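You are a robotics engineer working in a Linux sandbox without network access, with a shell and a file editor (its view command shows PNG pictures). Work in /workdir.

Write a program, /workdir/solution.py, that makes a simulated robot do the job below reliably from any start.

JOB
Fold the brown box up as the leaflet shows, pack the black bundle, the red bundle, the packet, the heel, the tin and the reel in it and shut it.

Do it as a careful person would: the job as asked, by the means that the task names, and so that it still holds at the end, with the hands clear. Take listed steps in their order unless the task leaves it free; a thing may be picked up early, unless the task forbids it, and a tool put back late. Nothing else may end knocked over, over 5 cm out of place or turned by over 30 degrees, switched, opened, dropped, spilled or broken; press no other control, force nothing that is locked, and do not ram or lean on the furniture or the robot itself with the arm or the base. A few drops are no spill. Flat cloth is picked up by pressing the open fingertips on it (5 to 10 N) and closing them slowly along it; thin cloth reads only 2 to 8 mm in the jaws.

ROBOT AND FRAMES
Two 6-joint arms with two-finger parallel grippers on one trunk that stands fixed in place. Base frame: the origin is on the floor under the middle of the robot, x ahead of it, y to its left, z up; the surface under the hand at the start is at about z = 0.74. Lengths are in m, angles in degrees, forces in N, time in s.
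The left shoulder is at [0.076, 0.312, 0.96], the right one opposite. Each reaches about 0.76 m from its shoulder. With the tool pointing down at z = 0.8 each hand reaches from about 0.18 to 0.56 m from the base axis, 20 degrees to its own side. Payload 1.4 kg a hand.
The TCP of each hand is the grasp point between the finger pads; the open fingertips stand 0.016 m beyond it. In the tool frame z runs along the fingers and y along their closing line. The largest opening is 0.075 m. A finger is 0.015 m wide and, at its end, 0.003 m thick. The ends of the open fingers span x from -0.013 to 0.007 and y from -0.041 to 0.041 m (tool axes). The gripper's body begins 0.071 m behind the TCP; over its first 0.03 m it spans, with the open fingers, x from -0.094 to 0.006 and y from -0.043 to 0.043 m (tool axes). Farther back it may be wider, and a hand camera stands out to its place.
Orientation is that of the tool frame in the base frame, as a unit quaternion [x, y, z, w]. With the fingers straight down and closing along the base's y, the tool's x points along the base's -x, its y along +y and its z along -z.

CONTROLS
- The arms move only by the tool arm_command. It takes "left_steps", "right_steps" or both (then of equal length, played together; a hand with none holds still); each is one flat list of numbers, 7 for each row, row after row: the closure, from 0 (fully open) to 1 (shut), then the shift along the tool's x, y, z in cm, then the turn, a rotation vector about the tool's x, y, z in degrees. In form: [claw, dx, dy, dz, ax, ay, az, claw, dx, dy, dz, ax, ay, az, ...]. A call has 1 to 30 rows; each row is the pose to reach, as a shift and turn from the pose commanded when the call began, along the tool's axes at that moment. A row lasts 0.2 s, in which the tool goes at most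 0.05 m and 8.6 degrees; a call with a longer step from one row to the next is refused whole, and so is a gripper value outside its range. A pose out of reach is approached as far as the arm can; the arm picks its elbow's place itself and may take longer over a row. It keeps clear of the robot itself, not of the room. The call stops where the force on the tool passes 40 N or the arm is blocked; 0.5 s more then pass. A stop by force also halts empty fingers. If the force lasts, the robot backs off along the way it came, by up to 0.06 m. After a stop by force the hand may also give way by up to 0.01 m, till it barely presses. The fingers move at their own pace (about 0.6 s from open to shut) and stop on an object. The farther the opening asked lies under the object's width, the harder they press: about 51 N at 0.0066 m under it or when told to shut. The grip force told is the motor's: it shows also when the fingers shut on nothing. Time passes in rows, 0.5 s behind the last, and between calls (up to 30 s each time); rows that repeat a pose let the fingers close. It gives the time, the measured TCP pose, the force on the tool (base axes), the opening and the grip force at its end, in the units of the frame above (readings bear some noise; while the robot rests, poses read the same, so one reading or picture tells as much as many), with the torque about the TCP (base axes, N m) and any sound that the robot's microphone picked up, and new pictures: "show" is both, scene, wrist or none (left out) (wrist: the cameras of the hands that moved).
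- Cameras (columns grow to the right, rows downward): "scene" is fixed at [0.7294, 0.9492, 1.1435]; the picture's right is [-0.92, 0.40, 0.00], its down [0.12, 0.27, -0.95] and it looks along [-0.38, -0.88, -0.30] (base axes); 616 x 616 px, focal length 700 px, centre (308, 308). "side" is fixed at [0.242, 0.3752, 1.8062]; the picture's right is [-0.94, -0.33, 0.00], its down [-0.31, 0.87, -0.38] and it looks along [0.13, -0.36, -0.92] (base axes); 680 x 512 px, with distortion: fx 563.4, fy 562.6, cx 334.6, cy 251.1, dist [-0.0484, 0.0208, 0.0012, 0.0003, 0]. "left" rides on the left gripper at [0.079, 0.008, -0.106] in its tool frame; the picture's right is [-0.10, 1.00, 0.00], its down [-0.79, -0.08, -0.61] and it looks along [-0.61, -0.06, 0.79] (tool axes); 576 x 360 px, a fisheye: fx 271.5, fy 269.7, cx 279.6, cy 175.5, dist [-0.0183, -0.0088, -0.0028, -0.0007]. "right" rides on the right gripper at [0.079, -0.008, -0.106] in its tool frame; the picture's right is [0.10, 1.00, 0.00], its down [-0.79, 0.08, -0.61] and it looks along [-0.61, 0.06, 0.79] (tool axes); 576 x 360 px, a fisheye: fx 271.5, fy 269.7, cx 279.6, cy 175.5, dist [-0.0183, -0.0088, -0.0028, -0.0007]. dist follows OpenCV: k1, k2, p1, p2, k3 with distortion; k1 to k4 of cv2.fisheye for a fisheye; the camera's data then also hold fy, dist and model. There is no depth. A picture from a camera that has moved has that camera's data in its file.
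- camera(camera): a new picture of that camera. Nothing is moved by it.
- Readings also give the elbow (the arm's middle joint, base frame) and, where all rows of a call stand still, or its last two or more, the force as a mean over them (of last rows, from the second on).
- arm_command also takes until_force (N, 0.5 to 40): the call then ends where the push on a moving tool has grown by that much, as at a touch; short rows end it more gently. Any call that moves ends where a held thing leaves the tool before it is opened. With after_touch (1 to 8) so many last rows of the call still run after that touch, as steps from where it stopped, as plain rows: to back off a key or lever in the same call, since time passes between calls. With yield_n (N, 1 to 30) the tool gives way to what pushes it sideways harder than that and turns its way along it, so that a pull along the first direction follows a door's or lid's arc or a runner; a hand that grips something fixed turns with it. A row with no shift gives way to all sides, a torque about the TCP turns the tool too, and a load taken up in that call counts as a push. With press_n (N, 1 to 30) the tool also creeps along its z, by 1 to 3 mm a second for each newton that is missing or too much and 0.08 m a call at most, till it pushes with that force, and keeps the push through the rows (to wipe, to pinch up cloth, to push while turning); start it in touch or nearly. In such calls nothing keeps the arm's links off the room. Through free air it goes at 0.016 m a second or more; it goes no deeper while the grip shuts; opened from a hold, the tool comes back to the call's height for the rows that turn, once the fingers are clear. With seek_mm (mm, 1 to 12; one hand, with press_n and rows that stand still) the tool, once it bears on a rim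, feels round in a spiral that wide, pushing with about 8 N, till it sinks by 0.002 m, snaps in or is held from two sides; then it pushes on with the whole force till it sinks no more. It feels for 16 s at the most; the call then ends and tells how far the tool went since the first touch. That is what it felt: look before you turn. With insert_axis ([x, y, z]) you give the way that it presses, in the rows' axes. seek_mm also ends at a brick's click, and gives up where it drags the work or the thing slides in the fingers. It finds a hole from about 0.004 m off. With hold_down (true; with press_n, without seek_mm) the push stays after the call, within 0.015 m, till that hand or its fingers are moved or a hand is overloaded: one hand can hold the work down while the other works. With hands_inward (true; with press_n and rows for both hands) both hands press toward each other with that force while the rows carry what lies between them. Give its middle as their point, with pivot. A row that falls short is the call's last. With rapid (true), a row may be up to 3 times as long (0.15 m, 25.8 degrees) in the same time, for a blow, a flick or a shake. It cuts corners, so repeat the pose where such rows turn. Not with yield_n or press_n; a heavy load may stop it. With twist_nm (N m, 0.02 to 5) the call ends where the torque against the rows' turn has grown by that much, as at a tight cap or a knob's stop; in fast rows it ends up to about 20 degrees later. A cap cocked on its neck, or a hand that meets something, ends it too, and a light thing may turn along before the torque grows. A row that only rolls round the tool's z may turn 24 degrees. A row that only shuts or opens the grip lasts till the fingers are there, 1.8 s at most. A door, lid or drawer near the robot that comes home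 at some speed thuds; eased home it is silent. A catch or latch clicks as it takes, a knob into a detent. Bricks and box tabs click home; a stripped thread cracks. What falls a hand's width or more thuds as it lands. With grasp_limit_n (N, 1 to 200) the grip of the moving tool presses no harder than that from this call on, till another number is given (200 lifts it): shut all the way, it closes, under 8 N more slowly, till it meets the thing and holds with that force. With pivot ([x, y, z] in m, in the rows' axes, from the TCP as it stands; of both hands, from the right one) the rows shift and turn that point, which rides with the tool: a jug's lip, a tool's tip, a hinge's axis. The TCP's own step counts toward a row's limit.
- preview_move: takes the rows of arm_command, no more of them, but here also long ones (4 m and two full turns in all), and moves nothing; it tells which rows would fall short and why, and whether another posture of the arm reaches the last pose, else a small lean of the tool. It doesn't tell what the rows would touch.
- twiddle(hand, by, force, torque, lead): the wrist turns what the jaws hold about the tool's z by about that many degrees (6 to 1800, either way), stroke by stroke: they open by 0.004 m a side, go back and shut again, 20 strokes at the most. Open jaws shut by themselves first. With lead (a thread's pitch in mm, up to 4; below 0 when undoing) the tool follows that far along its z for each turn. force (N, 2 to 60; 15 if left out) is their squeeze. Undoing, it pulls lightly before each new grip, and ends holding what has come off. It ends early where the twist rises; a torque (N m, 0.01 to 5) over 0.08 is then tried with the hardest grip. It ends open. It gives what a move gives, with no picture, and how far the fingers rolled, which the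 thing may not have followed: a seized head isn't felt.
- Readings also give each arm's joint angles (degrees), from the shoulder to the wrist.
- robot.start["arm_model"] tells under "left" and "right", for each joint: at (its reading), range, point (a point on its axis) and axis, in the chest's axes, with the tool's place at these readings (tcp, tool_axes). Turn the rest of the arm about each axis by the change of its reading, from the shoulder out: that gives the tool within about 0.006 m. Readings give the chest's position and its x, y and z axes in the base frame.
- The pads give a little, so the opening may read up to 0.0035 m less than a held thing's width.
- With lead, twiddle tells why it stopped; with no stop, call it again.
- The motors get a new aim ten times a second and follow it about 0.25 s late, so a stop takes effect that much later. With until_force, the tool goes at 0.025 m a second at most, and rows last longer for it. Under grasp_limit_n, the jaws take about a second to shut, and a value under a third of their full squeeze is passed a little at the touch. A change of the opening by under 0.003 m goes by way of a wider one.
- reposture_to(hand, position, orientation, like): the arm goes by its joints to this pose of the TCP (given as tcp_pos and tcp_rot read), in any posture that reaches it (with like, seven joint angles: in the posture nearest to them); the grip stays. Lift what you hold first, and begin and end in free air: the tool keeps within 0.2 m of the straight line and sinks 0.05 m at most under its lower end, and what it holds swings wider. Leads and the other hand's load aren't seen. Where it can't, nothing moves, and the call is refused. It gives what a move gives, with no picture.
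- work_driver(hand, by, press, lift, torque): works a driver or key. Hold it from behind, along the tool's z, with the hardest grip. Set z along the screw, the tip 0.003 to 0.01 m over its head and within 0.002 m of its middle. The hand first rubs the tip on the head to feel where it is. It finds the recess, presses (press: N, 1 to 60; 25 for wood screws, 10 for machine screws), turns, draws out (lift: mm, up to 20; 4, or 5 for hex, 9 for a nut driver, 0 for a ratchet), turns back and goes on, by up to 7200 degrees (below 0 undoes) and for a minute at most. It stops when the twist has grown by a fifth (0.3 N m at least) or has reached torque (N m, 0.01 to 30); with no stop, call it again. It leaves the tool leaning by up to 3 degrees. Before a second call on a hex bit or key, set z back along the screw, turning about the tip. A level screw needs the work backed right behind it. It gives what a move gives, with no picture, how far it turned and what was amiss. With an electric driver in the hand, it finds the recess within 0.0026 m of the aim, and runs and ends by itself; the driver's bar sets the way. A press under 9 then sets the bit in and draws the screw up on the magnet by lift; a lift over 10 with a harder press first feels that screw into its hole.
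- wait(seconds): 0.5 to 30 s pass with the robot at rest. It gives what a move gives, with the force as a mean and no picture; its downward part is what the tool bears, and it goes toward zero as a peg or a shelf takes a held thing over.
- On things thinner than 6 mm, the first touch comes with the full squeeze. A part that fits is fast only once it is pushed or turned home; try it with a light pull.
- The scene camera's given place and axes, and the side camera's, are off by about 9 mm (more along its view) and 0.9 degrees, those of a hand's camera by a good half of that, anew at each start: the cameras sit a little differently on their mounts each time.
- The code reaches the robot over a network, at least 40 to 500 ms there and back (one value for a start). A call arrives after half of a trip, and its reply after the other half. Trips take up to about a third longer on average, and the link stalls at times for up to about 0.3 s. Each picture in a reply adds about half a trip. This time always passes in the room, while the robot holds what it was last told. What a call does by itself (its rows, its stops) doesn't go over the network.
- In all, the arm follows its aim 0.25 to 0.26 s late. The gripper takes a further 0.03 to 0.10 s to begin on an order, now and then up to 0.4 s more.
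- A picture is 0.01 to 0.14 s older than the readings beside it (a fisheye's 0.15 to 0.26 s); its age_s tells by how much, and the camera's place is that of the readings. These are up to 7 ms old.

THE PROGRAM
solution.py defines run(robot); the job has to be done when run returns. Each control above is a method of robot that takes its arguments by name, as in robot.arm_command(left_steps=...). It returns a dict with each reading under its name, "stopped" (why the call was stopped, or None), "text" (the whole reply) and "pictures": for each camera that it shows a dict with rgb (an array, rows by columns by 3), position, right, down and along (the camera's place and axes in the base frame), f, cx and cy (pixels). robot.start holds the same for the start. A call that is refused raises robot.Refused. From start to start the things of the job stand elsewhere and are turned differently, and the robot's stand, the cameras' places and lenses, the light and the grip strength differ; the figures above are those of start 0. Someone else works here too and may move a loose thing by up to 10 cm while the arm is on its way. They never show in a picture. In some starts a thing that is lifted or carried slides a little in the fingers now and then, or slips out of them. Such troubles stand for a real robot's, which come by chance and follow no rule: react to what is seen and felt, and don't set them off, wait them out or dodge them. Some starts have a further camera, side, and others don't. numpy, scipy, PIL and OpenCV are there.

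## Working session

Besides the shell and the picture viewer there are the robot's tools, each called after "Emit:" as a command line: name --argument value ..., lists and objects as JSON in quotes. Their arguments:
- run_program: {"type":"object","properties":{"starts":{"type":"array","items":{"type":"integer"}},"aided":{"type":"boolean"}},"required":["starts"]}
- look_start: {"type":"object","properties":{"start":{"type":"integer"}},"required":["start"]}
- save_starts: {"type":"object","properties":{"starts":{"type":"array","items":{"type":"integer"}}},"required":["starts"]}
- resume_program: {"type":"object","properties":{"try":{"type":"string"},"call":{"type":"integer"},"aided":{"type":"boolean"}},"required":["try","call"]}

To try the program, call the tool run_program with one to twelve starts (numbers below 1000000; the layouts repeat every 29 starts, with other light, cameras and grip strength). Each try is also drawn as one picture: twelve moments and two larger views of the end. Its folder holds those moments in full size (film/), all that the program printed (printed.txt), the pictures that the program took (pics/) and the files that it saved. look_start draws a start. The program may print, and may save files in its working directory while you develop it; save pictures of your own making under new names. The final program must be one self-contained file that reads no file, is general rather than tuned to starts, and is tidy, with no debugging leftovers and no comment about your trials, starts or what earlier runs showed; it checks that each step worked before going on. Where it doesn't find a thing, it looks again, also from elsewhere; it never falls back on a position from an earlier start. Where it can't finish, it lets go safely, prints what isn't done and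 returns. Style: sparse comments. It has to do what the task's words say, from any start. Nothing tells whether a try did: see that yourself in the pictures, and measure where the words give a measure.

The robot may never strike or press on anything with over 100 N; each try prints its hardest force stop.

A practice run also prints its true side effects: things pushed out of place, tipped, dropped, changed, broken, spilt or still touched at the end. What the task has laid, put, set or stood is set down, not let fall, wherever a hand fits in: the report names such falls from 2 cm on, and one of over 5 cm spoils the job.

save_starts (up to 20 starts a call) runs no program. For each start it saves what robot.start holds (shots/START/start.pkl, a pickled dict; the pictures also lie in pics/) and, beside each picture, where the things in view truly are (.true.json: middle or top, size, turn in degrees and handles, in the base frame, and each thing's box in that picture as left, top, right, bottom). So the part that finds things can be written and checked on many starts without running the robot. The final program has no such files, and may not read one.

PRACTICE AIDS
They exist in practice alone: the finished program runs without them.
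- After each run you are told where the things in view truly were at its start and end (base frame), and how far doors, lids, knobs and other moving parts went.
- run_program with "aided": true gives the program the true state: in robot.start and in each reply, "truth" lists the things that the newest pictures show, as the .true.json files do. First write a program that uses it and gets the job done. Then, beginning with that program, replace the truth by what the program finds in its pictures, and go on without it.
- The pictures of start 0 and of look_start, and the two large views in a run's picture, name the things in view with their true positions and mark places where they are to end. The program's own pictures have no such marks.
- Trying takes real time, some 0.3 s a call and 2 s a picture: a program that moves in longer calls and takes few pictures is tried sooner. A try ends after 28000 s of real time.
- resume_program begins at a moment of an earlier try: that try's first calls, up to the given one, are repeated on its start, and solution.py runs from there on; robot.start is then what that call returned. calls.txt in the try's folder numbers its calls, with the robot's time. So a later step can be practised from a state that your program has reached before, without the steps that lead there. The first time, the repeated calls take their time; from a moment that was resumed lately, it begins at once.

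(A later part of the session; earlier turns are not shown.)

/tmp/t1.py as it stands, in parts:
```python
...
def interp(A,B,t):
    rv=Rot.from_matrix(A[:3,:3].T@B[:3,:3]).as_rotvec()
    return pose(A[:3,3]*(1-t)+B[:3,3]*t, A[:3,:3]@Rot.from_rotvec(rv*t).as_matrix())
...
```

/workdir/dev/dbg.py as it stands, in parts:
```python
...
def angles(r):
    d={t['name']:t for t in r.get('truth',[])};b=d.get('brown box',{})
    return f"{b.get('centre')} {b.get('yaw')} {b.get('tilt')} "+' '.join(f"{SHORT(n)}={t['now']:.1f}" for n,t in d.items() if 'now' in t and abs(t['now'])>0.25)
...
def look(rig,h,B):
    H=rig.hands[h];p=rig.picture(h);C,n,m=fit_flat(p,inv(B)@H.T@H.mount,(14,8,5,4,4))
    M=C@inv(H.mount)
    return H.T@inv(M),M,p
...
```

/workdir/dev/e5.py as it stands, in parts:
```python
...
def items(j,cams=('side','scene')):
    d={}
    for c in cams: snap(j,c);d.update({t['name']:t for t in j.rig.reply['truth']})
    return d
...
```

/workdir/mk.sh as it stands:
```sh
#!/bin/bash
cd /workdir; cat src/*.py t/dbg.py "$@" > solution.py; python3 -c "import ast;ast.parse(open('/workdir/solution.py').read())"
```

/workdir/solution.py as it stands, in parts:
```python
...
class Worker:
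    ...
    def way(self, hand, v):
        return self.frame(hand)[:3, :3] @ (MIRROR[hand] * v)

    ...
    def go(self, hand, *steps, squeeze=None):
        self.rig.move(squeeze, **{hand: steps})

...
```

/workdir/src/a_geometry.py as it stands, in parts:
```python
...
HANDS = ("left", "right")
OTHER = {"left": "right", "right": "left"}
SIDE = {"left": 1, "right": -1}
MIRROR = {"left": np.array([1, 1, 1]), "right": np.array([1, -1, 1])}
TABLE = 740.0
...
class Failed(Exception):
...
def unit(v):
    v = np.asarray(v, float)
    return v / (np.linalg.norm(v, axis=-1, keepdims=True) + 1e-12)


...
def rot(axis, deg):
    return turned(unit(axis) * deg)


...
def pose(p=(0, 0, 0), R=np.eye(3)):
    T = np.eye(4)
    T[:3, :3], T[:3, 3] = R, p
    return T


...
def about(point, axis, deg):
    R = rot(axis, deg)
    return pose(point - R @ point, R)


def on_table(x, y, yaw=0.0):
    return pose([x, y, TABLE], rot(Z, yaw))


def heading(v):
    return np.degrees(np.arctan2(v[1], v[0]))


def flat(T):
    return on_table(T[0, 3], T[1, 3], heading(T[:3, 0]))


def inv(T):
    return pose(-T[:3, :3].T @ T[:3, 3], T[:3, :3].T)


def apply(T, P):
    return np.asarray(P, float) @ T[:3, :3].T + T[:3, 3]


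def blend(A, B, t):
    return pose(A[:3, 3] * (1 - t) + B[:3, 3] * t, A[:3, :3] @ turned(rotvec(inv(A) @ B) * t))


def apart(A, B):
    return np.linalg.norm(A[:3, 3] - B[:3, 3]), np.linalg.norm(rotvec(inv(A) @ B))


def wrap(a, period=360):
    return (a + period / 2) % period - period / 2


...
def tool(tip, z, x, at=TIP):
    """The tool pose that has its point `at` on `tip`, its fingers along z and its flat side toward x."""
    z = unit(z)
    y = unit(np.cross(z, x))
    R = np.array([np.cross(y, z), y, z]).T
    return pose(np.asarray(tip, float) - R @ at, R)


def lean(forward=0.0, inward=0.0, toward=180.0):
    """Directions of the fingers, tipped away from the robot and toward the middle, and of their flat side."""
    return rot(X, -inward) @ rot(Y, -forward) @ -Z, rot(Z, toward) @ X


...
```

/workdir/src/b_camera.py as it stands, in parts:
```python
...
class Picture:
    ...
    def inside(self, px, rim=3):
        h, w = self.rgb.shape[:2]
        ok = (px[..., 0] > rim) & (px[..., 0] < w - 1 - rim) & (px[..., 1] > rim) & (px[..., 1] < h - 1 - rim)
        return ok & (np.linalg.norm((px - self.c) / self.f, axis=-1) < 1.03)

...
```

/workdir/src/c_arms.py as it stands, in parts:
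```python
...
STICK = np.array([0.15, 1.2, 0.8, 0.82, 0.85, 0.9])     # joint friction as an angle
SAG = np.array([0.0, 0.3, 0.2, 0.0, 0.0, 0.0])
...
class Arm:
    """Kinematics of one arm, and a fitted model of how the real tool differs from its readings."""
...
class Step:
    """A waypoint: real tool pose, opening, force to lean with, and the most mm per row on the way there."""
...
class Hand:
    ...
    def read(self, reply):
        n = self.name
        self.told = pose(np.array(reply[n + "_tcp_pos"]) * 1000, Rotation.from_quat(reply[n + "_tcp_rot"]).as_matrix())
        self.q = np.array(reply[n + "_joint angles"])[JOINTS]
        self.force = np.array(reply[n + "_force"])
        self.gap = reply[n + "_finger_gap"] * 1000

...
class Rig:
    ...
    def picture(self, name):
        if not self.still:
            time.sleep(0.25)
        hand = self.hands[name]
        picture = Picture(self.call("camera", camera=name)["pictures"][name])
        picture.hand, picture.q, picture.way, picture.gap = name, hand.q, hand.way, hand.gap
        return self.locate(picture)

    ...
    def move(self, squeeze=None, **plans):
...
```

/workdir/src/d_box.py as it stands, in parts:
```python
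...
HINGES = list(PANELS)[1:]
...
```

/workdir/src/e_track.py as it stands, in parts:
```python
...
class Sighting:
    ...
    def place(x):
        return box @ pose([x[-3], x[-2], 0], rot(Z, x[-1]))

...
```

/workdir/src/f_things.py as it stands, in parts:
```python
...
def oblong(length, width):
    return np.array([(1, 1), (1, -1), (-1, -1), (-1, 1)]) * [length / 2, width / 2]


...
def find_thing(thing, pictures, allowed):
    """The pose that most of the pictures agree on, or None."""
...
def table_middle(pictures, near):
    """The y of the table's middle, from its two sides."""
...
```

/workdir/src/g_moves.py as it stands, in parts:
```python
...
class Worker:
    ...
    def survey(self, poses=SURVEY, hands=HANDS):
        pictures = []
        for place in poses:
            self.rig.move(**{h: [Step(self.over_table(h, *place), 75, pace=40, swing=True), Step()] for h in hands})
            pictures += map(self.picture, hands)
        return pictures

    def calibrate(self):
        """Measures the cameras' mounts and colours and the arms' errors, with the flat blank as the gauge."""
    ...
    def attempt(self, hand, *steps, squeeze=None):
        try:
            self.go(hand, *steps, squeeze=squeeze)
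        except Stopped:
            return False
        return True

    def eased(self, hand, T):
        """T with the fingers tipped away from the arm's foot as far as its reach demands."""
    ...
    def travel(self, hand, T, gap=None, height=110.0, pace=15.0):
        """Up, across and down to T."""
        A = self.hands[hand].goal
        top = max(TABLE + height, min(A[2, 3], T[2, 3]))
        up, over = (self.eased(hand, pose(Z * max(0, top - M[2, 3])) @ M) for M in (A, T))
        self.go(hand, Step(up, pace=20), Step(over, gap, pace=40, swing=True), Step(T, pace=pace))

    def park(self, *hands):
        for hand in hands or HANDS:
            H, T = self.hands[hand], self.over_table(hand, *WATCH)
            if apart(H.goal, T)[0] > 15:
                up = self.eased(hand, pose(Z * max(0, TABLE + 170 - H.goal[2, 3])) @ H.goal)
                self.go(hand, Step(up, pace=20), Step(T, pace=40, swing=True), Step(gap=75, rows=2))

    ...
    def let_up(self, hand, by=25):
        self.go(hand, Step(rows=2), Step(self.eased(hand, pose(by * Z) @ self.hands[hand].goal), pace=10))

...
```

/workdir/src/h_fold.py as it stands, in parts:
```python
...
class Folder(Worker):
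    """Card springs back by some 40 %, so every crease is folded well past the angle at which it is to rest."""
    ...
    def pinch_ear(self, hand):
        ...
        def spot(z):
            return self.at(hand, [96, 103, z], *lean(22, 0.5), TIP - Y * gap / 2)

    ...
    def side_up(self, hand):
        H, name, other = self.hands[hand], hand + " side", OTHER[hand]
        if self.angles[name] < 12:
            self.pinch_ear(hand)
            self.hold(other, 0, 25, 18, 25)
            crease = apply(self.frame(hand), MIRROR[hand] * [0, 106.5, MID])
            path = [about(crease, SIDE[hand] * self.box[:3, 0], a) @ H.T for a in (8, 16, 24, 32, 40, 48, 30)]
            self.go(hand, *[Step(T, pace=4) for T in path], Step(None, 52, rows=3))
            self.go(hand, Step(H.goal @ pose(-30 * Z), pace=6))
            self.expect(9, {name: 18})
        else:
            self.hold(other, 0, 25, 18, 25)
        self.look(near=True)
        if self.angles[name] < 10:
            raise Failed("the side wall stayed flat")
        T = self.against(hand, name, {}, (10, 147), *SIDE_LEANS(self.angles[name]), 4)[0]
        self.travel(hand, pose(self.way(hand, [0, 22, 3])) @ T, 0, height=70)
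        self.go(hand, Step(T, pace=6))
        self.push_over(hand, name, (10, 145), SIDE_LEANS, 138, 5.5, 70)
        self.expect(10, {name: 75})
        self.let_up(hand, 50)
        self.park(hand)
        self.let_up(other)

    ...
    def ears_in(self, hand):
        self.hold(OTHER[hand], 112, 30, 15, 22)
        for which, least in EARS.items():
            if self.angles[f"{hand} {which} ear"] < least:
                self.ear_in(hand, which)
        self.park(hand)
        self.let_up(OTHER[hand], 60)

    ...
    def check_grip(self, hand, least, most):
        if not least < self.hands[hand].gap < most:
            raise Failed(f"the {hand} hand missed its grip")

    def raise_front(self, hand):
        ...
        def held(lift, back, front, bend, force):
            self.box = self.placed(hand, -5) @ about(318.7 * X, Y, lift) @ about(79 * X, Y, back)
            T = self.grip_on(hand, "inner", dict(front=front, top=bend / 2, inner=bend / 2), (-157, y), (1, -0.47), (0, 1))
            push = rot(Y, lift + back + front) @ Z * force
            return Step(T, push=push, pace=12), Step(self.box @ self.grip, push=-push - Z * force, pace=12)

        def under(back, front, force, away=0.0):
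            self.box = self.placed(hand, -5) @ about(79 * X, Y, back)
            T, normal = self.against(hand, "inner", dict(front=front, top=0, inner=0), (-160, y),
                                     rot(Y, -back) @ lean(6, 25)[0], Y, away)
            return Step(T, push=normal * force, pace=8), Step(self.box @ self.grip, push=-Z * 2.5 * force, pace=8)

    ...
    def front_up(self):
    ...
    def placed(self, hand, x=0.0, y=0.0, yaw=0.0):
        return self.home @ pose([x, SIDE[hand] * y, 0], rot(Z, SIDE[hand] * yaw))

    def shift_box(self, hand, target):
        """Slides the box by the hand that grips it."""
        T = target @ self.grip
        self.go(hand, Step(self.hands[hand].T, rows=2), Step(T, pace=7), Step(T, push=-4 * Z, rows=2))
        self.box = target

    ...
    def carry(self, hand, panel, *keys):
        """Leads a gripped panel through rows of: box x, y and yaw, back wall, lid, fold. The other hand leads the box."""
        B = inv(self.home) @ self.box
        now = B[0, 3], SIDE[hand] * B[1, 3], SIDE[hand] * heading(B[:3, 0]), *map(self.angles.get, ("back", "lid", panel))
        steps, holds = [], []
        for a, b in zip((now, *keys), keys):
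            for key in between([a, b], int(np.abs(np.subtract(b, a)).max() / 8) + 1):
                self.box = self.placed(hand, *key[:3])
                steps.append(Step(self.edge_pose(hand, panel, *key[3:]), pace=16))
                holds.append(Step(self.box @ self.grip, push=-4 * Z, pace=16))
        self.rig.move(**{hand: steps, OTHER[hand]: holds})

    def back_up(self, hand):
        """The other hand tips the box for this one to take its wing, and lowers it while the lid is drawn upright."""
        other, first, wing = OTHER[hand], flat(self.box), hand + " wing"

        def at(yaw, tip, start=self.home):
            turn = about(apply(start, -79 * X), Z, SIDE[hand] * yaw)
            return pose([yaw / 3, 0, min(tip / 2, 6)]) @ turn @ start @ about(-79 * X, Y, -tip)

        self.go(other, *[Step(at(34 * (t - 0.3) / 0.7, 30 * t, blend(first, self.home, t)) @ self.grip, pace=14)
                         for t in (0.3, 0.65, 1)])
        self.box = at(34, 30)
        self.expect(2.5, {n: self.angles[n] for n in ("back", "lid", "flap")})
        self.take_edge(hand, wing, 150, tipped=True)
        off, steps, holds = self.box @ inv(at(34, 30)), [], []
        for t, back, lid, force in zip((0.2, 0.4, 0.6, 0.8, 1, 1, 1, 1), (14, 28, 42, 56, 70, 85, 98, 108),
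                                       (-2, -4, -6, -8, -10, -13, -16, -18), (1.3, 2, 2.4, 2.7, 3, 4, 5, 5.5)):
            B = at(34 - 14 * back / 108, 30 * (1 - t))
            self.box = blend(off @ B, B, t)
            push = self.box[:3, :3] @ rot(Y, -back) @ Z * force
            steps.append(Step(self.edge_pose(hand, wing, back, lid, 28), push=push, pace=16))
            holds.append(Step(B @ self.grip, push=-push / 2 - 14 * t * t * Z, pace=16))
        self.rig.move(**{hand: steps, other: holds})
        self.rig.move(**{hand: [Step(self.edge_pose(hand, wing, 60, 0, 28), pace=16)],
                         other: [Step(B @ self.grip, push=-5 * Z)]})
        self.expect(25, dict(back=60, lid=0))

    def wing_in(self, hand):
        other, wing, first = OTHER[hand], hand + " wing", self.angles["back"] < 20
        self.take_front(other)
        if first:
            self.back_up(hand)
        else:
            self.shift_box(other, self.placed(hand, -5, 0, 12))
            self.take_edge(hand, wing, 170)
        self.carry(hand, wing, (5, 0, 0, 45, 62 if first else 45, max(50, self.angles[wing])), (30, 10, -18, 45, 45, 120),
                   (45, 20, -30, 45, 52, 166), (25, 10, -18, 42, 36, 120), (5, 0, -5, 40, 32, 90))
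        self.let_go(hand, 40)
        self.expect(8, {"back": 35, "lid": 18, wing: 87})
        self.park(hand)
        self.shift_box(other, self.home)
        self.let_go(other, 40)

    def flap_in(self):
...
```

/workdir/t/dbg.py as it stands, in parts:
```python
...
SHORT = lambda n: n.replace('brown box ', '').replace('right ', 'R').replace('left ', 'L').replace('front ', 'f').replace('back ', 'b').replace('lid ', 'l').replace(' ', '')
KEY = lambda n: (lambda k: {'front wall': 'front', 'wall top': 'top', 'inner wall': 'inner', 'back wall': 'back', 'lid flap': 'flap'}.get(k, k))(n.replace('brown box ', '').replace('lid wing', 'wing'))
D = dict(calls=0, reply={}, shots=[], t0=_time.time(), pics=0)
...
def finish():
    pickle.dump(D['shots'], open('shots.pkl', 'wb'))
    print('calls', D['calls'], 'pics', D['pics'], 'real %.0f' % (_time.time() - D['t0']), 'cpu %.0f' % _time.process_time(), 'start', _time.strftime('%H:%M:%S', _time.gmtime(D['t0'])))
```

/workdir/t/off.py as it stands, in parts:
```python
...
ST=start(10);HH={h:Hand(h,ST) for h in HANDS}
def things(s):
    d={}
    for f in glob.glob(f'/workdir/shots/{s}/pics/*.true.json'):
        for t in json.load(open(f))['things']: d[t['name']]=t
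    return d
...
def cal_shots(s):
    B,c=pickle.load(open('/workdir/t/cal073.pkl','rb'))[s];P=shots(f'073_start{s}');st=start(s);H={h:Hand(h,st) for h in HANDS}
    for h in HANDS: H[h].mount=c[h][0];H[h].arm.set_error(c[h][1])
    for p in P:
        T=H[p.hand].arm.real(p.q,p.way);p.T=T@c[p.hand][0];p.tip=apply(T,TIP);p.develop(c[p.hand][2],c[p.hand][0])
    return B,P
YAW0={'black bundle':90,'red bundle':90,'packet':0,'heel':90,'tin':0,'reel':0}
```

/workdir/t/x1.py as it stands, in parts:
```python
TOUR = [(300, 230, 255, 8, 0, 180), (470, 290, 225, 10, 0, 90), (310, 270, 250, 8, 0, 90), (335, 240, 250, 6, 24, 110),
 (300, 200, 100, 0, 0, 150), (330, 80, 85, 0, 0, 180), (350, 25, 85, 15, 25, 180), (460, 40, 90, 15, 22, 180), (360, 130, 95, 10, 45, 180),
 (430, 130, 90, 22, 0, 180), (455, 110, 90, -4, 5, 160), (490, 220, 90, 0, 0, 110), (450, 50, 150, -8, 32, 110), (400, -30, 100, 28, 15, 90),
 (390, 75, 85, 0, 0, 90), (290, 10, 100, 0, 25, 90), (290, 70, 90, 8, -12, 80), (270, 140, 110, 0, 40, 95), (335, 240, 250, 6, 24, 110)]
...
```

```bash
cd /workdir; cat >> t/dry.py <<'EOF'
Hand.flex=lambda s,q:np.zeros(6);STICK*=0;SAG*=0
EOF
(python3 /tmp/d1.py 355 0 map > /tmp/o1.txt &  python3 /tmp/d1.py 380 -55 > /tmp/o2.txt; wait); grep -v "^   [a-z]" /tmp/o1.txt | cut -c1-50;  for f in /tmp/o1.txt /tmp/o2.txt; do echo $f; grep -E "FAILED|room=(-|[0-4]( |$))|apart=([0-9]|1[0-9])( |$)|PLATE=([0-9]|1[0-9]|2[0-5])( |$)" $f; done
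```

```text
      340 320 300 280 260 240 220 200 180 160 140-
-160    .  49  30  34  41  48   .   .  47  38  38 
-140    .  48  28  32  40  48  52  38  38  38  38 
-120    .  41  26  31  39  42  37  38  38  25  12 
-100    .   .   .   .  52  37  37  38  38  39  45 
 -80    .   .   .   .  52  37  38  38  55   .   . 
 -60    .   .   .   .  52  37  38  55   .  59   . 
 -40    .   .   .   .  49  35  43   .   .   .  55 
 -20    .   .   .  47  45  38  43  59   .   .   . 
   0    .   .   .  42  31  28  21  12   0  -1  -2 
  20    .   .   .  40  33  31  23  14   2  -1   0 
  40    .   .   .  42  36  33  27  17  13  15  20 
  60    .   .   .  41  38  35  36  33  44  21  21 
  80    .   .   .  42  39  38  46  56  33   7   6 
 100    .   .   .  45  40  42  53   .  38  -1  -1 
 120    .   .   .   .   .   .   .   .  46  24  14 
 140    .   .   .   .   .   .   .   .  55  38  17 
 160    .   .   .   .   .   .   .   .  58  38  42 
 180    .   .   .   .   .   .   .   .  59  56   . 
/tmp/o1.txt
   side_up ['left'] apart=1
   side_up ['left'] apart=2
   travel<side_up ['left'] lbody-table=31 apart=7
   side_up ['right'] apart=1
   side_up ['right'] apart=2
   travel<side_up ['right'] rbody-table=31 apart=7
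   push_over<ear_in<ears_in ['right'] rbody-PLATE=24 rcam-PLATE=40 rcam-table=31 apart=15
   push_over<ear_in<ears_in ['right'] apart=15
   push_over<ear_in<ears_in ['right'] rbody-PLATE=32 apart=14
   push_over<ear_in<ears_in ['right'] apart=1
   push_over<ear_in<ears_in ['right'] apart=2
   push_over<ear_in<ears_in ['right'] apart=1
   push_over<ear_in<ears_in ['left'] lbody-PLATE=24 lcam-PLATE=40 lcam-table=31 apart=15
   push_over<ear_in<ears_in ['left'] apart=15
   push_over<ear_in<ears_in ['left'] lbody-PLATE=32 apart=14
   push_over<ear_in<ears_in ['left'] apart=1
   push_over<ear_in<ears_in ['left'] apart=2
   push_over<ear_in<ears_in ['left'] apart=1
   carry<wing_in ['right', 'left'] lcam-PLATE=25 lcam-table=38 apart=20
   carry<wing_in ['left', 'right'] rcam-PLATE=25 rcam-table=38 apart=20
/tmp/o2.txt
FAILED side_up the left arm cannot reach [473.  58. 770.]
   park ['left'] lroom=6 apart=4
   side_up ['right'] apart=1
   side_up ['right'] apart=3
   travel<side_up ['right'] rbody-table=31 apart=10
   push_over<ear_in<ears_in ['right'] rcam-table=31 apart=16
   push_over<ear_in<ears_in ['right'] apart=16
   push_over<ear_in<ears_in ['right'] apart=14
   push_over<ear_in<ears_in ['right'] apart=1
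   push_over<ear_in<ears_in ['right'] apart=2
   push_over<ear_in<ears_in ['right'] apart=2
   ear_in<ears_in ['left'] lbody-table=-77 lcam-table=-121 lwrist-PLATE=25 lwrist-table=16
   push_over<ear_in<ears_in ['left'] lbody-PLATE=32 lbody-table=-62 lcam-table=-105 lwrist-PLATE=9 lwrist-table=34
   travel<take_edge<back_up ['right'] rroom=3
   take_edge<back_up<wing_in ['right'] rroom=3
   carry<wing_in ['right', 'left'] lcam-table=38 apart=19
FAILED wing_in the left arm cannot reach [532. -18. 900.]
   park ['left', 'right'] rcam-table=38 apart=19
   shift_box<flap_in ['right'] rroom=0 rcam-table=37
   carry<flap_in ['left', 'right'] rroom=0 rcam-table=37
```

```bash
cd /workdir; sed -i 's/self.hold(other, 0, 25, 18, 25)/self.hold(other, -5, 45, 18, 25)/; s/self.hold(OTHER\[hand\], 112, 30, 15, 22)/self.hold(OTHER[hand], 112, 42, 15, 22)/' src/h_fold.py
cat > /tmp/d2.py <<'EOF'
exec(open('/workdir/t/off.py').read())
import inspect
class _R:
    class Refused(Exception): pass
    start=ST
def _send(self,rows,*a):
    for n in rows[0]:
        H=self.hands[n];H.sent=rows[-1][n][0];H.q=H.aim;H.gap=max(2,75*(1-H.claw))
Rig.send=_send;Rig.call=Rig.picture=Worker.look=Folder.check_grip=lambda s,*a,**k:None
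_at=Worker.attempt
def fake(s,h,*a,**k):
    r=_at(s,h,*a,**k)
    if a[0].gap==39: s.hands[h].gap=42
    return r
Worker.attempt=fake
_rows=Hand.rows;W={}
def rows(s,step):
    f=[x.function for x in inspect.stack(0)[3:8] if x.function not in('go','move','attempt','<module>','<listcomp>','fake','both')];k=s.name[0]+':'+'<'.join(f[:2])
    try: o=_rows(s,step)
    except Failed: W[k]=(-99,0);s.aim=s.aim;return [(s.sent,s.claw)]
    m=np.minimum(s.aim-s.arm.low,s.arm.high-s.aim);m[1]+=10
    if m.min()<W.get(k,(6,))[0]: W[k]=(int(m.min()),int(m.argmin()))
    return o
Hand.rows=rows
for hx,hy in eval(sys.argv[1]):
    W.clear();j=Folder(_R());j.box=j.home=on_table(hx,hy);j.rig.clicks=2;j.park()
    for f,a in [(j.side_up,('left',)),(j.side_up,('right',)),(j.ears_in,('right',)),(j.ears_in,('left',)),(j.front_up,()),(j.wing_in,('right',)),(j.wing_in,('left',)),(j.flap_in,())]:
        try: f(*a)
        except Failed as e: print('FAILED',f.__name__,e)
        j.park()
    print(hx,hy,{k:v for k,v in W.items() if 'park' not in k})
EOF
python3 /tmp/d2.py "[(355,0),(375,0),(355,-45),(375,-45),(355,45),(375,45)]"
```

```text
355 0 {}
375 0 {'r:raise_front<front_up': (3, 3), 'r:shift_box<flap_in': (5, 5)}
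355 -45 {'l:side_up': (0, 3), 'l:let_up<ear_in': (4, 3), 'l:carry<wing_in': (-99, 0), 'r:shift_box<flap_in': (0, 5), 'r:carry<flap_in': (0, 5)}
375 -45 {'l:side_up': (-99, 0), 'l:push_over<ear_in': (-99, 0), 'l:let_up<ear_in': (0, 2), 'l:carry<wing_in': (-99, 0), 'r:shift_box<flap_in': (0, 5), 'r:carry<flap_in': (0, 5)}
355 45 {'r:side_up': (0, 3), 'r:let_up<ear_in': (4, 3), 'r:raise_front<front_up': (4, 3), 'l:back_up<wing_in': (0, 5), 'r:carry<wing_in': (-99, 0)}
375 45 {'r:side_up': (-99, 0), 'r:push_over<ear_in': (-99, 0), 'r:let_up<ear_in': (0, 2), 'r:raise_front<front_up': (0, 3), 'l:back_up<wing_in': (0, 5), 'r:carry<wing_in': (-99, 0)}
```

```bash
cd /workdir; python3 - <<'EOF'
s=open('src/h_fold.py').read()
s=s.replace("lean(22, 0.5)","lean(25, 0.5)")
s=s.replace('''        return self.home @ pose([x, SIDE[hand] * y, 0], rot(Z, SIDE[hand] * yaw))''','''        return on_table(self.home[0, 3] + x, 0.3 * self.home[1, 3] + SIDE[hand] * y, SIDE[hand] * yaw)''')
s=s.replace("B = inv(self.home) @ self.box","B = inv(self.placed(hand)) @ self.box")
s=s.replace("self.box = self.placed(hand, -5) @ about(318.7","self.box = self.home @ about(318.7").replace("self.box = self.placed(hand, -5) @ about(79","self.box = self.home @ about(79")
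s=s.replace('''        def at(yaw, tip, start=self.home):''','''        def at(yaw, tip, start=self.placed(hand)):''').replace("blend(first, self.home, t)","blend(first, self.placed(hand), t)")
s=s.replace("self.shift_box(other, self.home)","self.shift_box(other, self.placed(hand))")
open('src/h_fold.py','w').write(s)
EOF
python3 /tmp/d2.py "[(355,0),(355,-35),(362,-35),(362,35)]"
cat > src/i_pack.py <<'EOF'


# ---- moving the things and the blank

GRASP = np.array([-1.0, 0.0, 14.5])
SLOTS = {"packet": (-25, 76, 180), "black bundle": (0, 32, 180), "reel": (40, 77, 90),
         "red bundle": (0, -22, 180), "tin": (34, -78, -90), "heel": (-28, -78, -90)}
# Rectangles of the box frame that the blank and the low grippers need: x from and to, half width.
NEEDED = [(-185, 322, 110), (-140, 275, 160), (-140, -100, 180), (-15, 55, 245), (70, 150, 182)]
NEEDED_BY_TALL = [(-165, -105, 318), (-165, -25, 250), (-15, 105, 275)]


def beyond(rectangles, P):
    """How far points lie outside all of these rectangles; below zero inside."""
    x0, x1, half = np.array(rectangles, float).T
    d = np.stack([np.maximum(x0 - P[..., :1], P[..., :1] - x1), np.abs(P[..., 1:2]) - half])
    return (np.linalg.norm(np.maximum(d, 0), axis=0) + np.minimum(d.max(0), 0)).min(-1)


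class Packer(Folder):
    def __init__(self, robot):
        super().__init__(robot)
        self.places, self.packed = {}, set()
        self.middle = self.edge = None

    def on_the_table(self, p):
        return self.edge - 40 < p[0] < self.edge + 620 and abs(p[1] - self.middle) < TABLE_HALF + 5

    def locate(self, names, pictures):
        for name in names:
            self.places[name] = find_thing(THINGS[name], pictures, self.on_the_table)

    def find(self, names, pictures=()):
        """Finds things, looking from more and more places."""
        self.locate(names, pictures)
        for poses in (SURVEY[1:], [(*place[:2], 240, *place[3:]) for place in TOUR[:1] + TOUR[5:8]] + SURVEY):
            lost = [name for name in names if self.places[name] is None]
            if lost:
                self.park()
                self.locate(lost, self.survey(poses))

    def glance(self, hand, name):
        """Looks for a thing near its last place; whether it was seen."""
        last = self.places[name][:3, 3]
        T = find_thing(THINGS[name], [self.picture(hand)], lambda p: np.linalg.norm(p - last) < 130 and self.on_the_table(p))
        self.places[name] = T
        return T is not None

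    def hand_for(self, name):
        return "left" if self.places[name][1, 3] > self.box[1, 3] else "right"

    def drag_nearer(self, hand, name):
        """Draws a thing toward the arm's foot with the shut fingers on its top."""
        H, thing = self.hands[hand], THINGS[name]

        def at(lift, back=0.0):
            out = (self.places[name][:3, 3] - H.arm.points[0]) * [1, 1, 0]
            far, out = np.linalg.norm(out), unit(out)
            z = rot(np.cross(out, Z), np.interp(far, [470, 550, 610, 670, 700], [5, 22, 36, 50, 56])) @ -Z
            tip = self.places[name][:3, 3] + Z * (thing.height + lift) + out * (3 - back * (far - 440))
            return tool(tip, z, np.cross(out, Z) * SIDE[hand])

        self.travel(hand, at(35), 0, height=130)
        for _ in range(2):
            before = self.places[name]
            if not self.glance(hand, name):
                return
            self.go(hand, Step(at(20), pace=12))
            if apart(before, self.places[name])[0] < 15:
                break
        self.go(hand, Step(at(0), pace=5), Step(at(-1), push=-4 * Z, rows=2))
        if H.tip[2] > TABLE + thing.height - 9:
            self.go(hand, Step(at(-1, 1), push=-4 * Z, pace=12))
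            self.places[name] = pose(at(0, 1)[:3, 3] - at(0)[:3, 3]) @ self.places[name]
        self.let_up(hand, 40)

    def pick(self, hand, name):
        """Grips a thing from above and lifts it. Gives how high the fingertips are when the thing stands, or None."""
        H, thing = self.hands[hand], THINGS[name]

        def at(z):
            T = self.places[name]
            toward = heading(H.arm.points[0] - T[:3, 3])
            toward += wrap(heading(T[:3, 0]) - toward, 180) if thing.period else 0
            return tool(T[:3, 3] + z * Z, -Z, rot(Z, toward) @ X, GRASP)

        opening = min(75, thing.width + 28)
        self.travel(hand, at(55), opening, height=130)
        for _ in range(4):
            before = at(55)
            if not self.glance(hand, name) or self.far(hand, name):
                return None
            self.go(hand, Step(at(55), pace=20))
            shift, turn = apart(before, at(55))
            if shift < 8 and turn < 12:
                break
        self.go(hand, Step(at(2), pace=10), Step(at(0), push=-2 * Z, rows=2))
        felt = H.tip[2] - TABLE
        if felt < 12:
            self.go(hand, Step(at(felt + 4), rows=2), Step(None, 0, rows=6), squeeze=35)
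            height = H.tip[2] - TABLE - felt
            if H.gap > 18 and self.attempt(hand, Step(at(30), pace=8)) and H.gap > 18:
                return height
            self.attempt(hand, Step(None, opening, rows=3), squeeze=200)
        self.let_up(hand, 50)
        return None

    def far(self, hand, name):
        return np.linalg.norm((self.places[name][:3, 3] - self.hands[hand].arm.points[0])[:2]) > 478

    def bring(self, name, target, over):
        """Sets a thing down at target(hand), a pose of the tool's x and of the thing's foot, passing this high."""
        for _ in range(7):
            if self.places[name] is None:
                self.find([name])
            if self.places[name] is None:
                break
            hand = self.hand_for(name)
            H = self.hands[hand]
            self.park(OTHER[hand])
            try:
                if self.far(hand, name):
                    self.drag_nearer(hand, name)
                    continue
                height = self.pick(hand, name)
                if height is None:
                    continue
                goal = target(hand)

                def at(z):
                    return tool(goal[:3, 3] + (height + z) * Z, -Z, goal[:3, 0], GRASP)

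                self.travel(hand, at(20), height=over + height, pace=10)
                self.check_grip(hand, 18, 65)
                self.go(hand, Step(at(1), pace=4), Step(at(0), push=-1.5 * Z, rows=2))
                self.attempt(hand, Step(H.T), Step(None, H.gap + 10, rows=3), squeeze=200)
                self.let_up(hand, over)
                self.places[name] = goal
                return
            except Failed:
                self.recover()
                self.places[name] = None
        raise Failed(f"the {name} could not be moved")

    def recover(self):
        """Takes the load off both hands, opens them and draws them back."""
        for hand, H in self.hands.items():
            self.attempt(hand, Step(H.T, rows=2))
        for hand, H in self.hands.items():
            if H.tip[2] < TABLE + 200:
                self.attempt(hand, Step(None, min(75, H.gap + 16) * (H.gap > 1), rows=3), squeeze=200)
                self.attempt(hand, Step(self.eased(hand, H.goal @ pose(-50 * Z)), pace=12))
        self.park()

    def spot_for(self, hand, name):
        """A place for a thing that is in the way, or None if none is better than its own."""
        thing, foot = THINGS[name], self.hands[hand].arm.points[0]
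        rim = thing.body * [1, 1, 0]
        others = [apply(T, THINGS[n].body) for n, T in self.places.items() if n != name and T is not None]
        outlines = [(-183, 320, 108), (-136, 272, 157)]

        def cost(P):
            needed = beyond(NEEDED + NEEDED_BY_TALL * (thing.height > 25), apply(inv(self.home), P)).min(-1)
            swept = np.min([beyond(outlines, apply(inv(blend(self.box, self.home, t)), P)).min(-1)
                            for t in np.linspace(0, 1, 6)], 0)
            near_edge = np.interp(P[..., 0].mean(-1) - self.edge, [100, 200], [1, 0.15])
            return np.maximum(-needed, 0) + near_edge * np.maximum(-swept, 0)

        now = cost(apply(self.places[name], rim))
        if now < 4:
            return None
        spots = np.array([on_table(x, y, yaw) for x in np.arange(max(self.edge + 25, 235), 560, 10)
                          for y in self.middle + SIDE[hand] * np.arange(90, TABLE_HALF - 17, 7)
                          for yaw in (180, 180 - 70 * SIDE[hand])[:1 + bool(thing.period)]])
        P = np.array([apply(T, rim) for T in spots])
        jaws = np.array([apply(T, np.c_[oblong(20, thing.width + 40), np.zeros(4)]) for T in spots])
        room = np.min([np.linalg.norm(np.concatenate([P, jaws, spots[:, None, :3, 3]], 1)[:, :, None, :2] - O[:, :2], axis=-1)
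                       .min((1, 2)) for O in others] + [np.full(len(spots), 60)], 0)
        reach = np.linalg.norm(spots[:, :2, 3] - foot[:2], axis=1)
        free = (beyond(outlines, apply(inv(self.box), P)).min(-1) > 6) & (room > 22) & (reach > 205) & (reach < 470)
        total = cost(P) + 0.1 * np.maximum(45 - room, 0) + 0.005 * np.abs(spots[:, :2, 3] - self.places[name][:2, 3]).sum(1)
        total += 0.1 * np.maximum(np.abs(spots[:, 1, 3] - self.middle) - TABLE_HALF + 50, 0) + 1e3 * ~free
        return spots[total.argmin()] if total.min() < now - 2 else None

    def slide_blank(self):
        """Slides the flat blank home under the fingertips of both hands."""
        def at(hand, box, z):
            tip = apply(box, MIRROR[hand] * [0, 85, z])
            return self.at(hand, MIRROR[hand] * tip, *lean(14, 24), frame=np.eye(4))

        for hand in HANDS:
            self.travel(hand, at(hand, self.box, 40), 0)
        self.look()
        self.rig.move(**{h: [Step(at(h, self.box, 25), pace=12), Step(at(h, self.box, 1), pace=6),
                             Step(at(h, self.box, 0), push=-6 * Z, rows=2)] for h in HANDS})
        far, turn = apart(self.box, self.home)
        path = [blend(flat(self.box), self.home, t) for t in np.linspace(0, 1, int(far / 8 + turn / 4) + 2)[1:]]
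        self.rig.move(**{h: [Step(at(h, B, 0), push=-6 * Z) for B in path] for h in HANDS})
        self.box = self.home
        self.rig.move(**{h: [Step(rows=2), Step(at(h, self.box, 30), pace=10)] for h in HANDS})

    def prepare(self):
        """Brings the blank square in front of the robot and the things out of the way."""
        pictures = self.calibrate()
        self.edge = apply(self.box, [(-181, 100, 0), (-181, -100, 0), (-135, 145, 0), (-135, -145, 0)])[:, 0].min()
        self.middle = table_middle(pictures, apply(self.box, 70 * X)[1])
        self.home = on_table(np.clip(self.edge + 95, 355, 365), np.clip(self.middle, -30, 30))
        for _ in range(4):
            self.find(THINGS, pictures)
            moved = False
            for name in THINGS:
                spot = None if self.places[name] is None else self.spot_for(self.hand_for(name), name)
                if spot is not None:
                    self.bring(name, lambda hand: spot, 45)
                    moved = True
            if moved:
                self.park()
                self.look()
            far, turn = apart(self.box, self.home)
            if far < 9 and turn < 3.5:
                return
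            self.slide_blank()
            pictures = self.survey(SURVEY[1:])
            self.look()
        raise Failed("the blank could not be put in place")
EOF
cat >> t/dbg.py <<'EOF'
def true_box(tr):
    b = tr.get('brown box')
    if not b: return None
    R = rot(Z, b['yaw'] + 90)
    if b['tilt'] > 2: return pose(np.array(b['centre']) * 1000, R @ rot(Y, -b['tilt'])) @ pose(-1.2 * Z)
    return on_table(b['centre'][0] * 1000, b['centre'][1] * 1000, b['yaw'] + 90)
TR = {}
def status(tag='', keys=None):
    tr = {t['name']: t for t in D['reply'].get('truth', [])}; b = tr.get('brown box')
    print(f"#{D['calls']}", tag, b and f"({b['centre'][0]*1000:.0f},{b['centre'][1]*1000:.0f}) y{b['yaw']+90:.0f} t{b['tilt']}", ' '.join(f"{SHORT(KEY(n))}={t['now']:.0f}" for n, t in tr.items() if 'now' in t and abs(t['now']) > 2.5 and (keys is None or any(k in KEY(n) for k in keys))))
_look = Worker.look
def _look2(self, *a, **k):
    import sys
    n0 = len(D['shots']); prior = (self.box, dict(self.angles), dict(self.doubt))
    s = _look(self, *a, **k); tr = {}
    for p in s.pictures: tr.update(p.truth)
    for sh in D['shots'][n0:]: sh.update(look=(n0, prior, k), by=sys._getframe(1).f_code.co_name, cal={h: (H.mount, H.arm.error, self.white[h]) for h, H in self.hands.items()})
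    B = true_box(tr); e = ''
    if B is not None:
        D.setdefault('M', self.box @ inv(B)); E = inv(D['M'] @ B) @ self.box
        e = f"box err {E[:3,3].round().astype(int).tolist()} {heading(E[:3,0]):.0f}"
    A = {KEY(n): t['now'] for n, t in tr.items() if 'now' in t}
    print(f"#{D['calls']} look {sys._getframe(1).f_code.co_name} {''.join(p.hand[0] for p in s.pictures)} n{s.matched} s{s.share:.2f} {e}", ' '.join(f"{SHORT(n)}={A[n]:.0f}({self.angles[n]-A[n]:+.0f}{'?'*int(s.doubt[n]>4)})" for n in HINGES if n in A and (abs(self.angles[n] - A[n]) > 4 or prior[2][n] > 6)))
    return s
Worker.look = _look2
def trace(cls, *names, keys=None):
    for n in names:
        def wrapped(self, *a, _f=getattr(cls, n), _n=n, **k):
            try: r = _f(self, *a, **k)
            except Failed as e: status(f'!! {_n} {e}'); raise
            status(f"{_n} {' '.join(str(x) for x in a if isinstance(x, str))} g{self.hands['left'].gap:.1f}/{self.hands['right'].gap:.1f}", keys); return r
        setattr(cls, n, wrapped)
def save(j, name):
    r = j.rig.robot; j.rig.robot = None; pickle.dump(({k: v for k, v in vars(j).items() if k not in ('rig', 'hands')}, j.rig.clicks, {h: ({k: v for k, v in vars(H).items() if k != 'arm'}, vars(H.arm)) for h, H in j.hands.items()}, D.get('M')), open(name + '.pkl', 'wb')); j.rig.robot = r
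    print('== saved', name, 'at call', D['calls'], 't', D['reply'].get('time_s'))
def restore(cls, robot, path):
    import glob
    a, clicks, hands, D['M'] = pickle.load(open(glob.glob(f'/workdir/runs/{path}.pkl')[0], 'rb'))
    j = cls.__new__(cls); vars(j).update(a); j.rig = Rig.__new__(Rig); j.rig.robot, j.rig.clicks, j.rig.still = robot, clicks, False; j.hands = j.rig.hands = {}
    for h, (u, v) in hands.items():
        H = Hand.__new__(Hand); vars(H).update(u); H.arm = Arm.__new__(Arm); vars(H.arm).update(v); j.hands[h] = H; q = H.q; H.read(robot.start)
        if np.abs(q - H.q).max() > 2: print('restore mismatch', h, H.q - q)
    return j
EOF
cat > t/x2.py <<'EOF'
trace(Packer,'slide_blank','bring','drag_nearer','pick',keys=())
trace(Folder,'pinch_ear','push_over',keys=('side','ear'))
trace(Folder,'take_wall','raise_front','roll_front','latch_front',keys=('front','top','inner','back'))
trace(Folder,'back_up','take_edge','carry',keys=('back','lid','wing','flap'))
def run(robot):
    j=Packer(robot)
    try:
        j.prepare();print('home',j.home[:2,3],'middle',j.middle,'edge',j.edge,{n:T is not None and apply(inv(j.home),T[:3,3])[:2].round().tolist() for n,T in j.places.items()});save(j,'a')
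        for h in HANDS: j.side_up(h);j.park();j.look()
        for h in HANDS[::-1]: j.ears_in(h);j.park();j.look()
        save(j,'c')
        j.front_up();j.park();j.look();save(j,'e')
        for h in HANDS[::-1]: j.wing_in(h);j.park();j.look()
        j.flap_in();j.park();j.look();save(j,'h')
    finally: finish()
EOF
./mk.sh t/x2.py; cp /tmp/d1.py /tmp/d2.py t/
```

```text
355 0 {}
355 -35 {'r:shift_box<flap_in': (5, 5)}
362 -35 {'r:shift_box<flap_in': (4, 5)}
362 35 {'r:raise_front<front_up': (1, 3)}
```

```bash
cd /workdir; cat > /tmp/w.py <<'EOF'
exec(open('/workdir/t/off.py').read())
class _R: start=ST
for s in (0,2,7,11,14,23):
    B,P=cal_shots(s);print(s,table_middle(P[:8],apply(B,70*X)[1]),end='; ')
print()
import time;t0=time.time()
for s in range(29):
    tr=things(s);j=Packer(_R());b=tr['brown box'];j.box=on_table(b['centre'][0]*1000,b['centre'][1]*1000,b['yaw']+90)
    j.edge=apply(j.box,[(-181,100,0),(-181,-100,0),(-135,145,0),(-135,-145,0)])[:,0].min();j.middle=apply(j.box,70*X)[1]-15;j.home=on_table(np.clip(j.edge+95,355,365),np.clip(j.middle,-30,30))
    j.places={n:(on_table(*np.array(tr[n]['centre'][:2])*1000,tr[n]['yaw']+YAW0[n]) if n in tr else None) for n in THINGS};o=f'{s} ({j.box[0,3]:.0f},{j.box[1,3]:.0f},{heading(j.box[:3,0]):.0f}) m{j.middle:.0f}'
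    for rnd in range(2):
        for n in THINGS:
            if j.places[n] is None: continue
            T=j.spot_for(j.hand_for(n),n)
            if T is not None: o+=f' {n[:3]}{"*"*int(j.far(j.hand_for(n),n))}>{apply(inv(j.home),T[:3,3])[:2].round().astype(int).tolist()}';j.places[n]=T
        j.box=j.home;o+=' |'
    for n,T in j.places.items():
        if T is not None:
            d=beyond(NEEDED+NEEDED_BY_TALL*(n=='reel'),apply(inv(j.home)@T,THINGS[n].body)).min()
            if d<-4: o+=f' !{n[:3]}{d:.0f}'
    print(o)
print(time.time()-t0)
EOF
python3 /tmp/w.py
```

```text
0 27.260262132945414; 2 30.67380163327161; 7 -73.75224952238439; 11 -16.36185631367726; 14 -73.95358404519527; 23 -111.70879957280209; 
0 (304,2,-3) m-17 bla>[10, 265] hee*>[170, -216] tin>[70, -265] | |
1 (348,-38,-2) m-55 bla>[10, 219] red>[-20, -255] ree>[-90, 268] | |
2 (409,34,31) m55 bla>[-30, 255] ree>[130, 262] | |
3 (411,11,-3) m-8 ree>[125, 265] | |
4 (391,46,-18) m9 tin>[80, -209] | |
5 (436,3,2) m-10 bla>[12, 244] hee>[-48, -188] | |
6 (373,-61,2) m-74 bla>[-70, 207] tin>[0, -274] | |
7 (410,-48,-26) m-94 bla*>[160, 215] pac>[-50, 201] ree>[110, 180] | | !ree-17
8 (443,48,-10) m21 bla>[47, 265] red>[7, -209] ree>[-73, 272] | |
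9 (355,-56,-4) m-76 bla>[-50, 212] | | !ree-13
10 (392,40,0) m25 | |
11 (445,-10,0) m-25 bla>[110, 209] red>[10, -209] | |
12 (421,-15,-14) m-47 pac>[71, 227] | |
13 (316,55,-8) m30 hee>[140, -209] tin>[-40, -188] ree>[130, 202] | |
14 (372,-50,3) m-61 bla>[-50, 213] pac*>[160, 213] | |
15 (429,40,19) m48 bla>[55, 234] ree>[-85, 269] | |
16 (378,51,-25) m6 hee>[0, -272] | |
17 (411,11,3) m-0 hee>[125, -209] ree>[125, 258] | |
18 (401,35,0) m20 bla>[10, 216] red>[50, -230] | |
19 (377,-77,17) m-72 bla>[-110, 188] ree>[130, 223] | |
20 (375,-68,-10) m-95 bla>[-110, 193] pac>[150, 207] ree>[-20, 193] | | !ree-11
21 (394,-2,-6) m-24 bla>[-120, 216] ree>[130, 230] | |
22 (391,-47,-4) m-67 bla>[-80, 200] red>[-60, -239] ree>[130, 235] | |
23 (429,-105,-1) m-121 bla>[6, 181] pac*>[156, 209] ree>[96, 167] | | !ree-29
24 (415,74,14) m76 red>[5, -205] hee*>[-115, -205] | |
25 (388,-47,-16) m-81 bla>[-120, 214] red>[10, -281] pac>[120, 207] ree>[-20, 186] | | !ree-11
26 (406,-28,-11) m-56 tin>[80, -207] | |
27 (444,-17,0) m-32 bla>[90, 235] | |
28 (367,-25,11) m-27 bla>[10, 188] ree>[-80, 272] | |
33.87337374687195
```

```bash
cd /workdir; python3 - <<'EOF'
s=open('src/i_pack.py').read()
s=s.replace('''# Rectangles of the box frame that the blank and the low grippers need: x from and to, half width.
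NEEDED = [(-185, 322, 110), (-140, 275, 160), (-140, -100, 180), (-15, 55, 245), (70, 150, 182)]''','''# Rectangles of the box frame that the blank and the low grippers need: x from and to, half width.
BLANK = [(-183, 320, 108), (-136, 272, 157)]
NEEDED = [(-140, 150, 160), (-140, -100, 180), (-15, 55, 242), (70, 150, 180)]''')
s=s.replace('''        outlines = [(-183, 320, 108), (-136, 272, 157)]
''','').replace('beyond(outlines,','beyond(BLANK,')
s=s.replace("[100, 200], [1, 0.15])","[100, 200], [1, 1 if self.at_home() else 0.08])")
s=s.replace('''            far, turn = apart(self.box, self.home)
            if far < 9 and turn < 3.5:
                return
''','''            if self.at_home():
                return
''')
s=s.replace('''    def spot_for(''','''    def at_home(self):
        far, turn = apart(self.box, self.home)
        return far < 9 and turn < 3.5

    def spot_for(''')
s=s.replace("            for name in THINGS:\n                spot","            for name in reversed(THINGS):\n                spot")
open('src/i_pack.py','w').write(s)
EOF
./mk.sh t/x2.py
```

```text
(no output)
```

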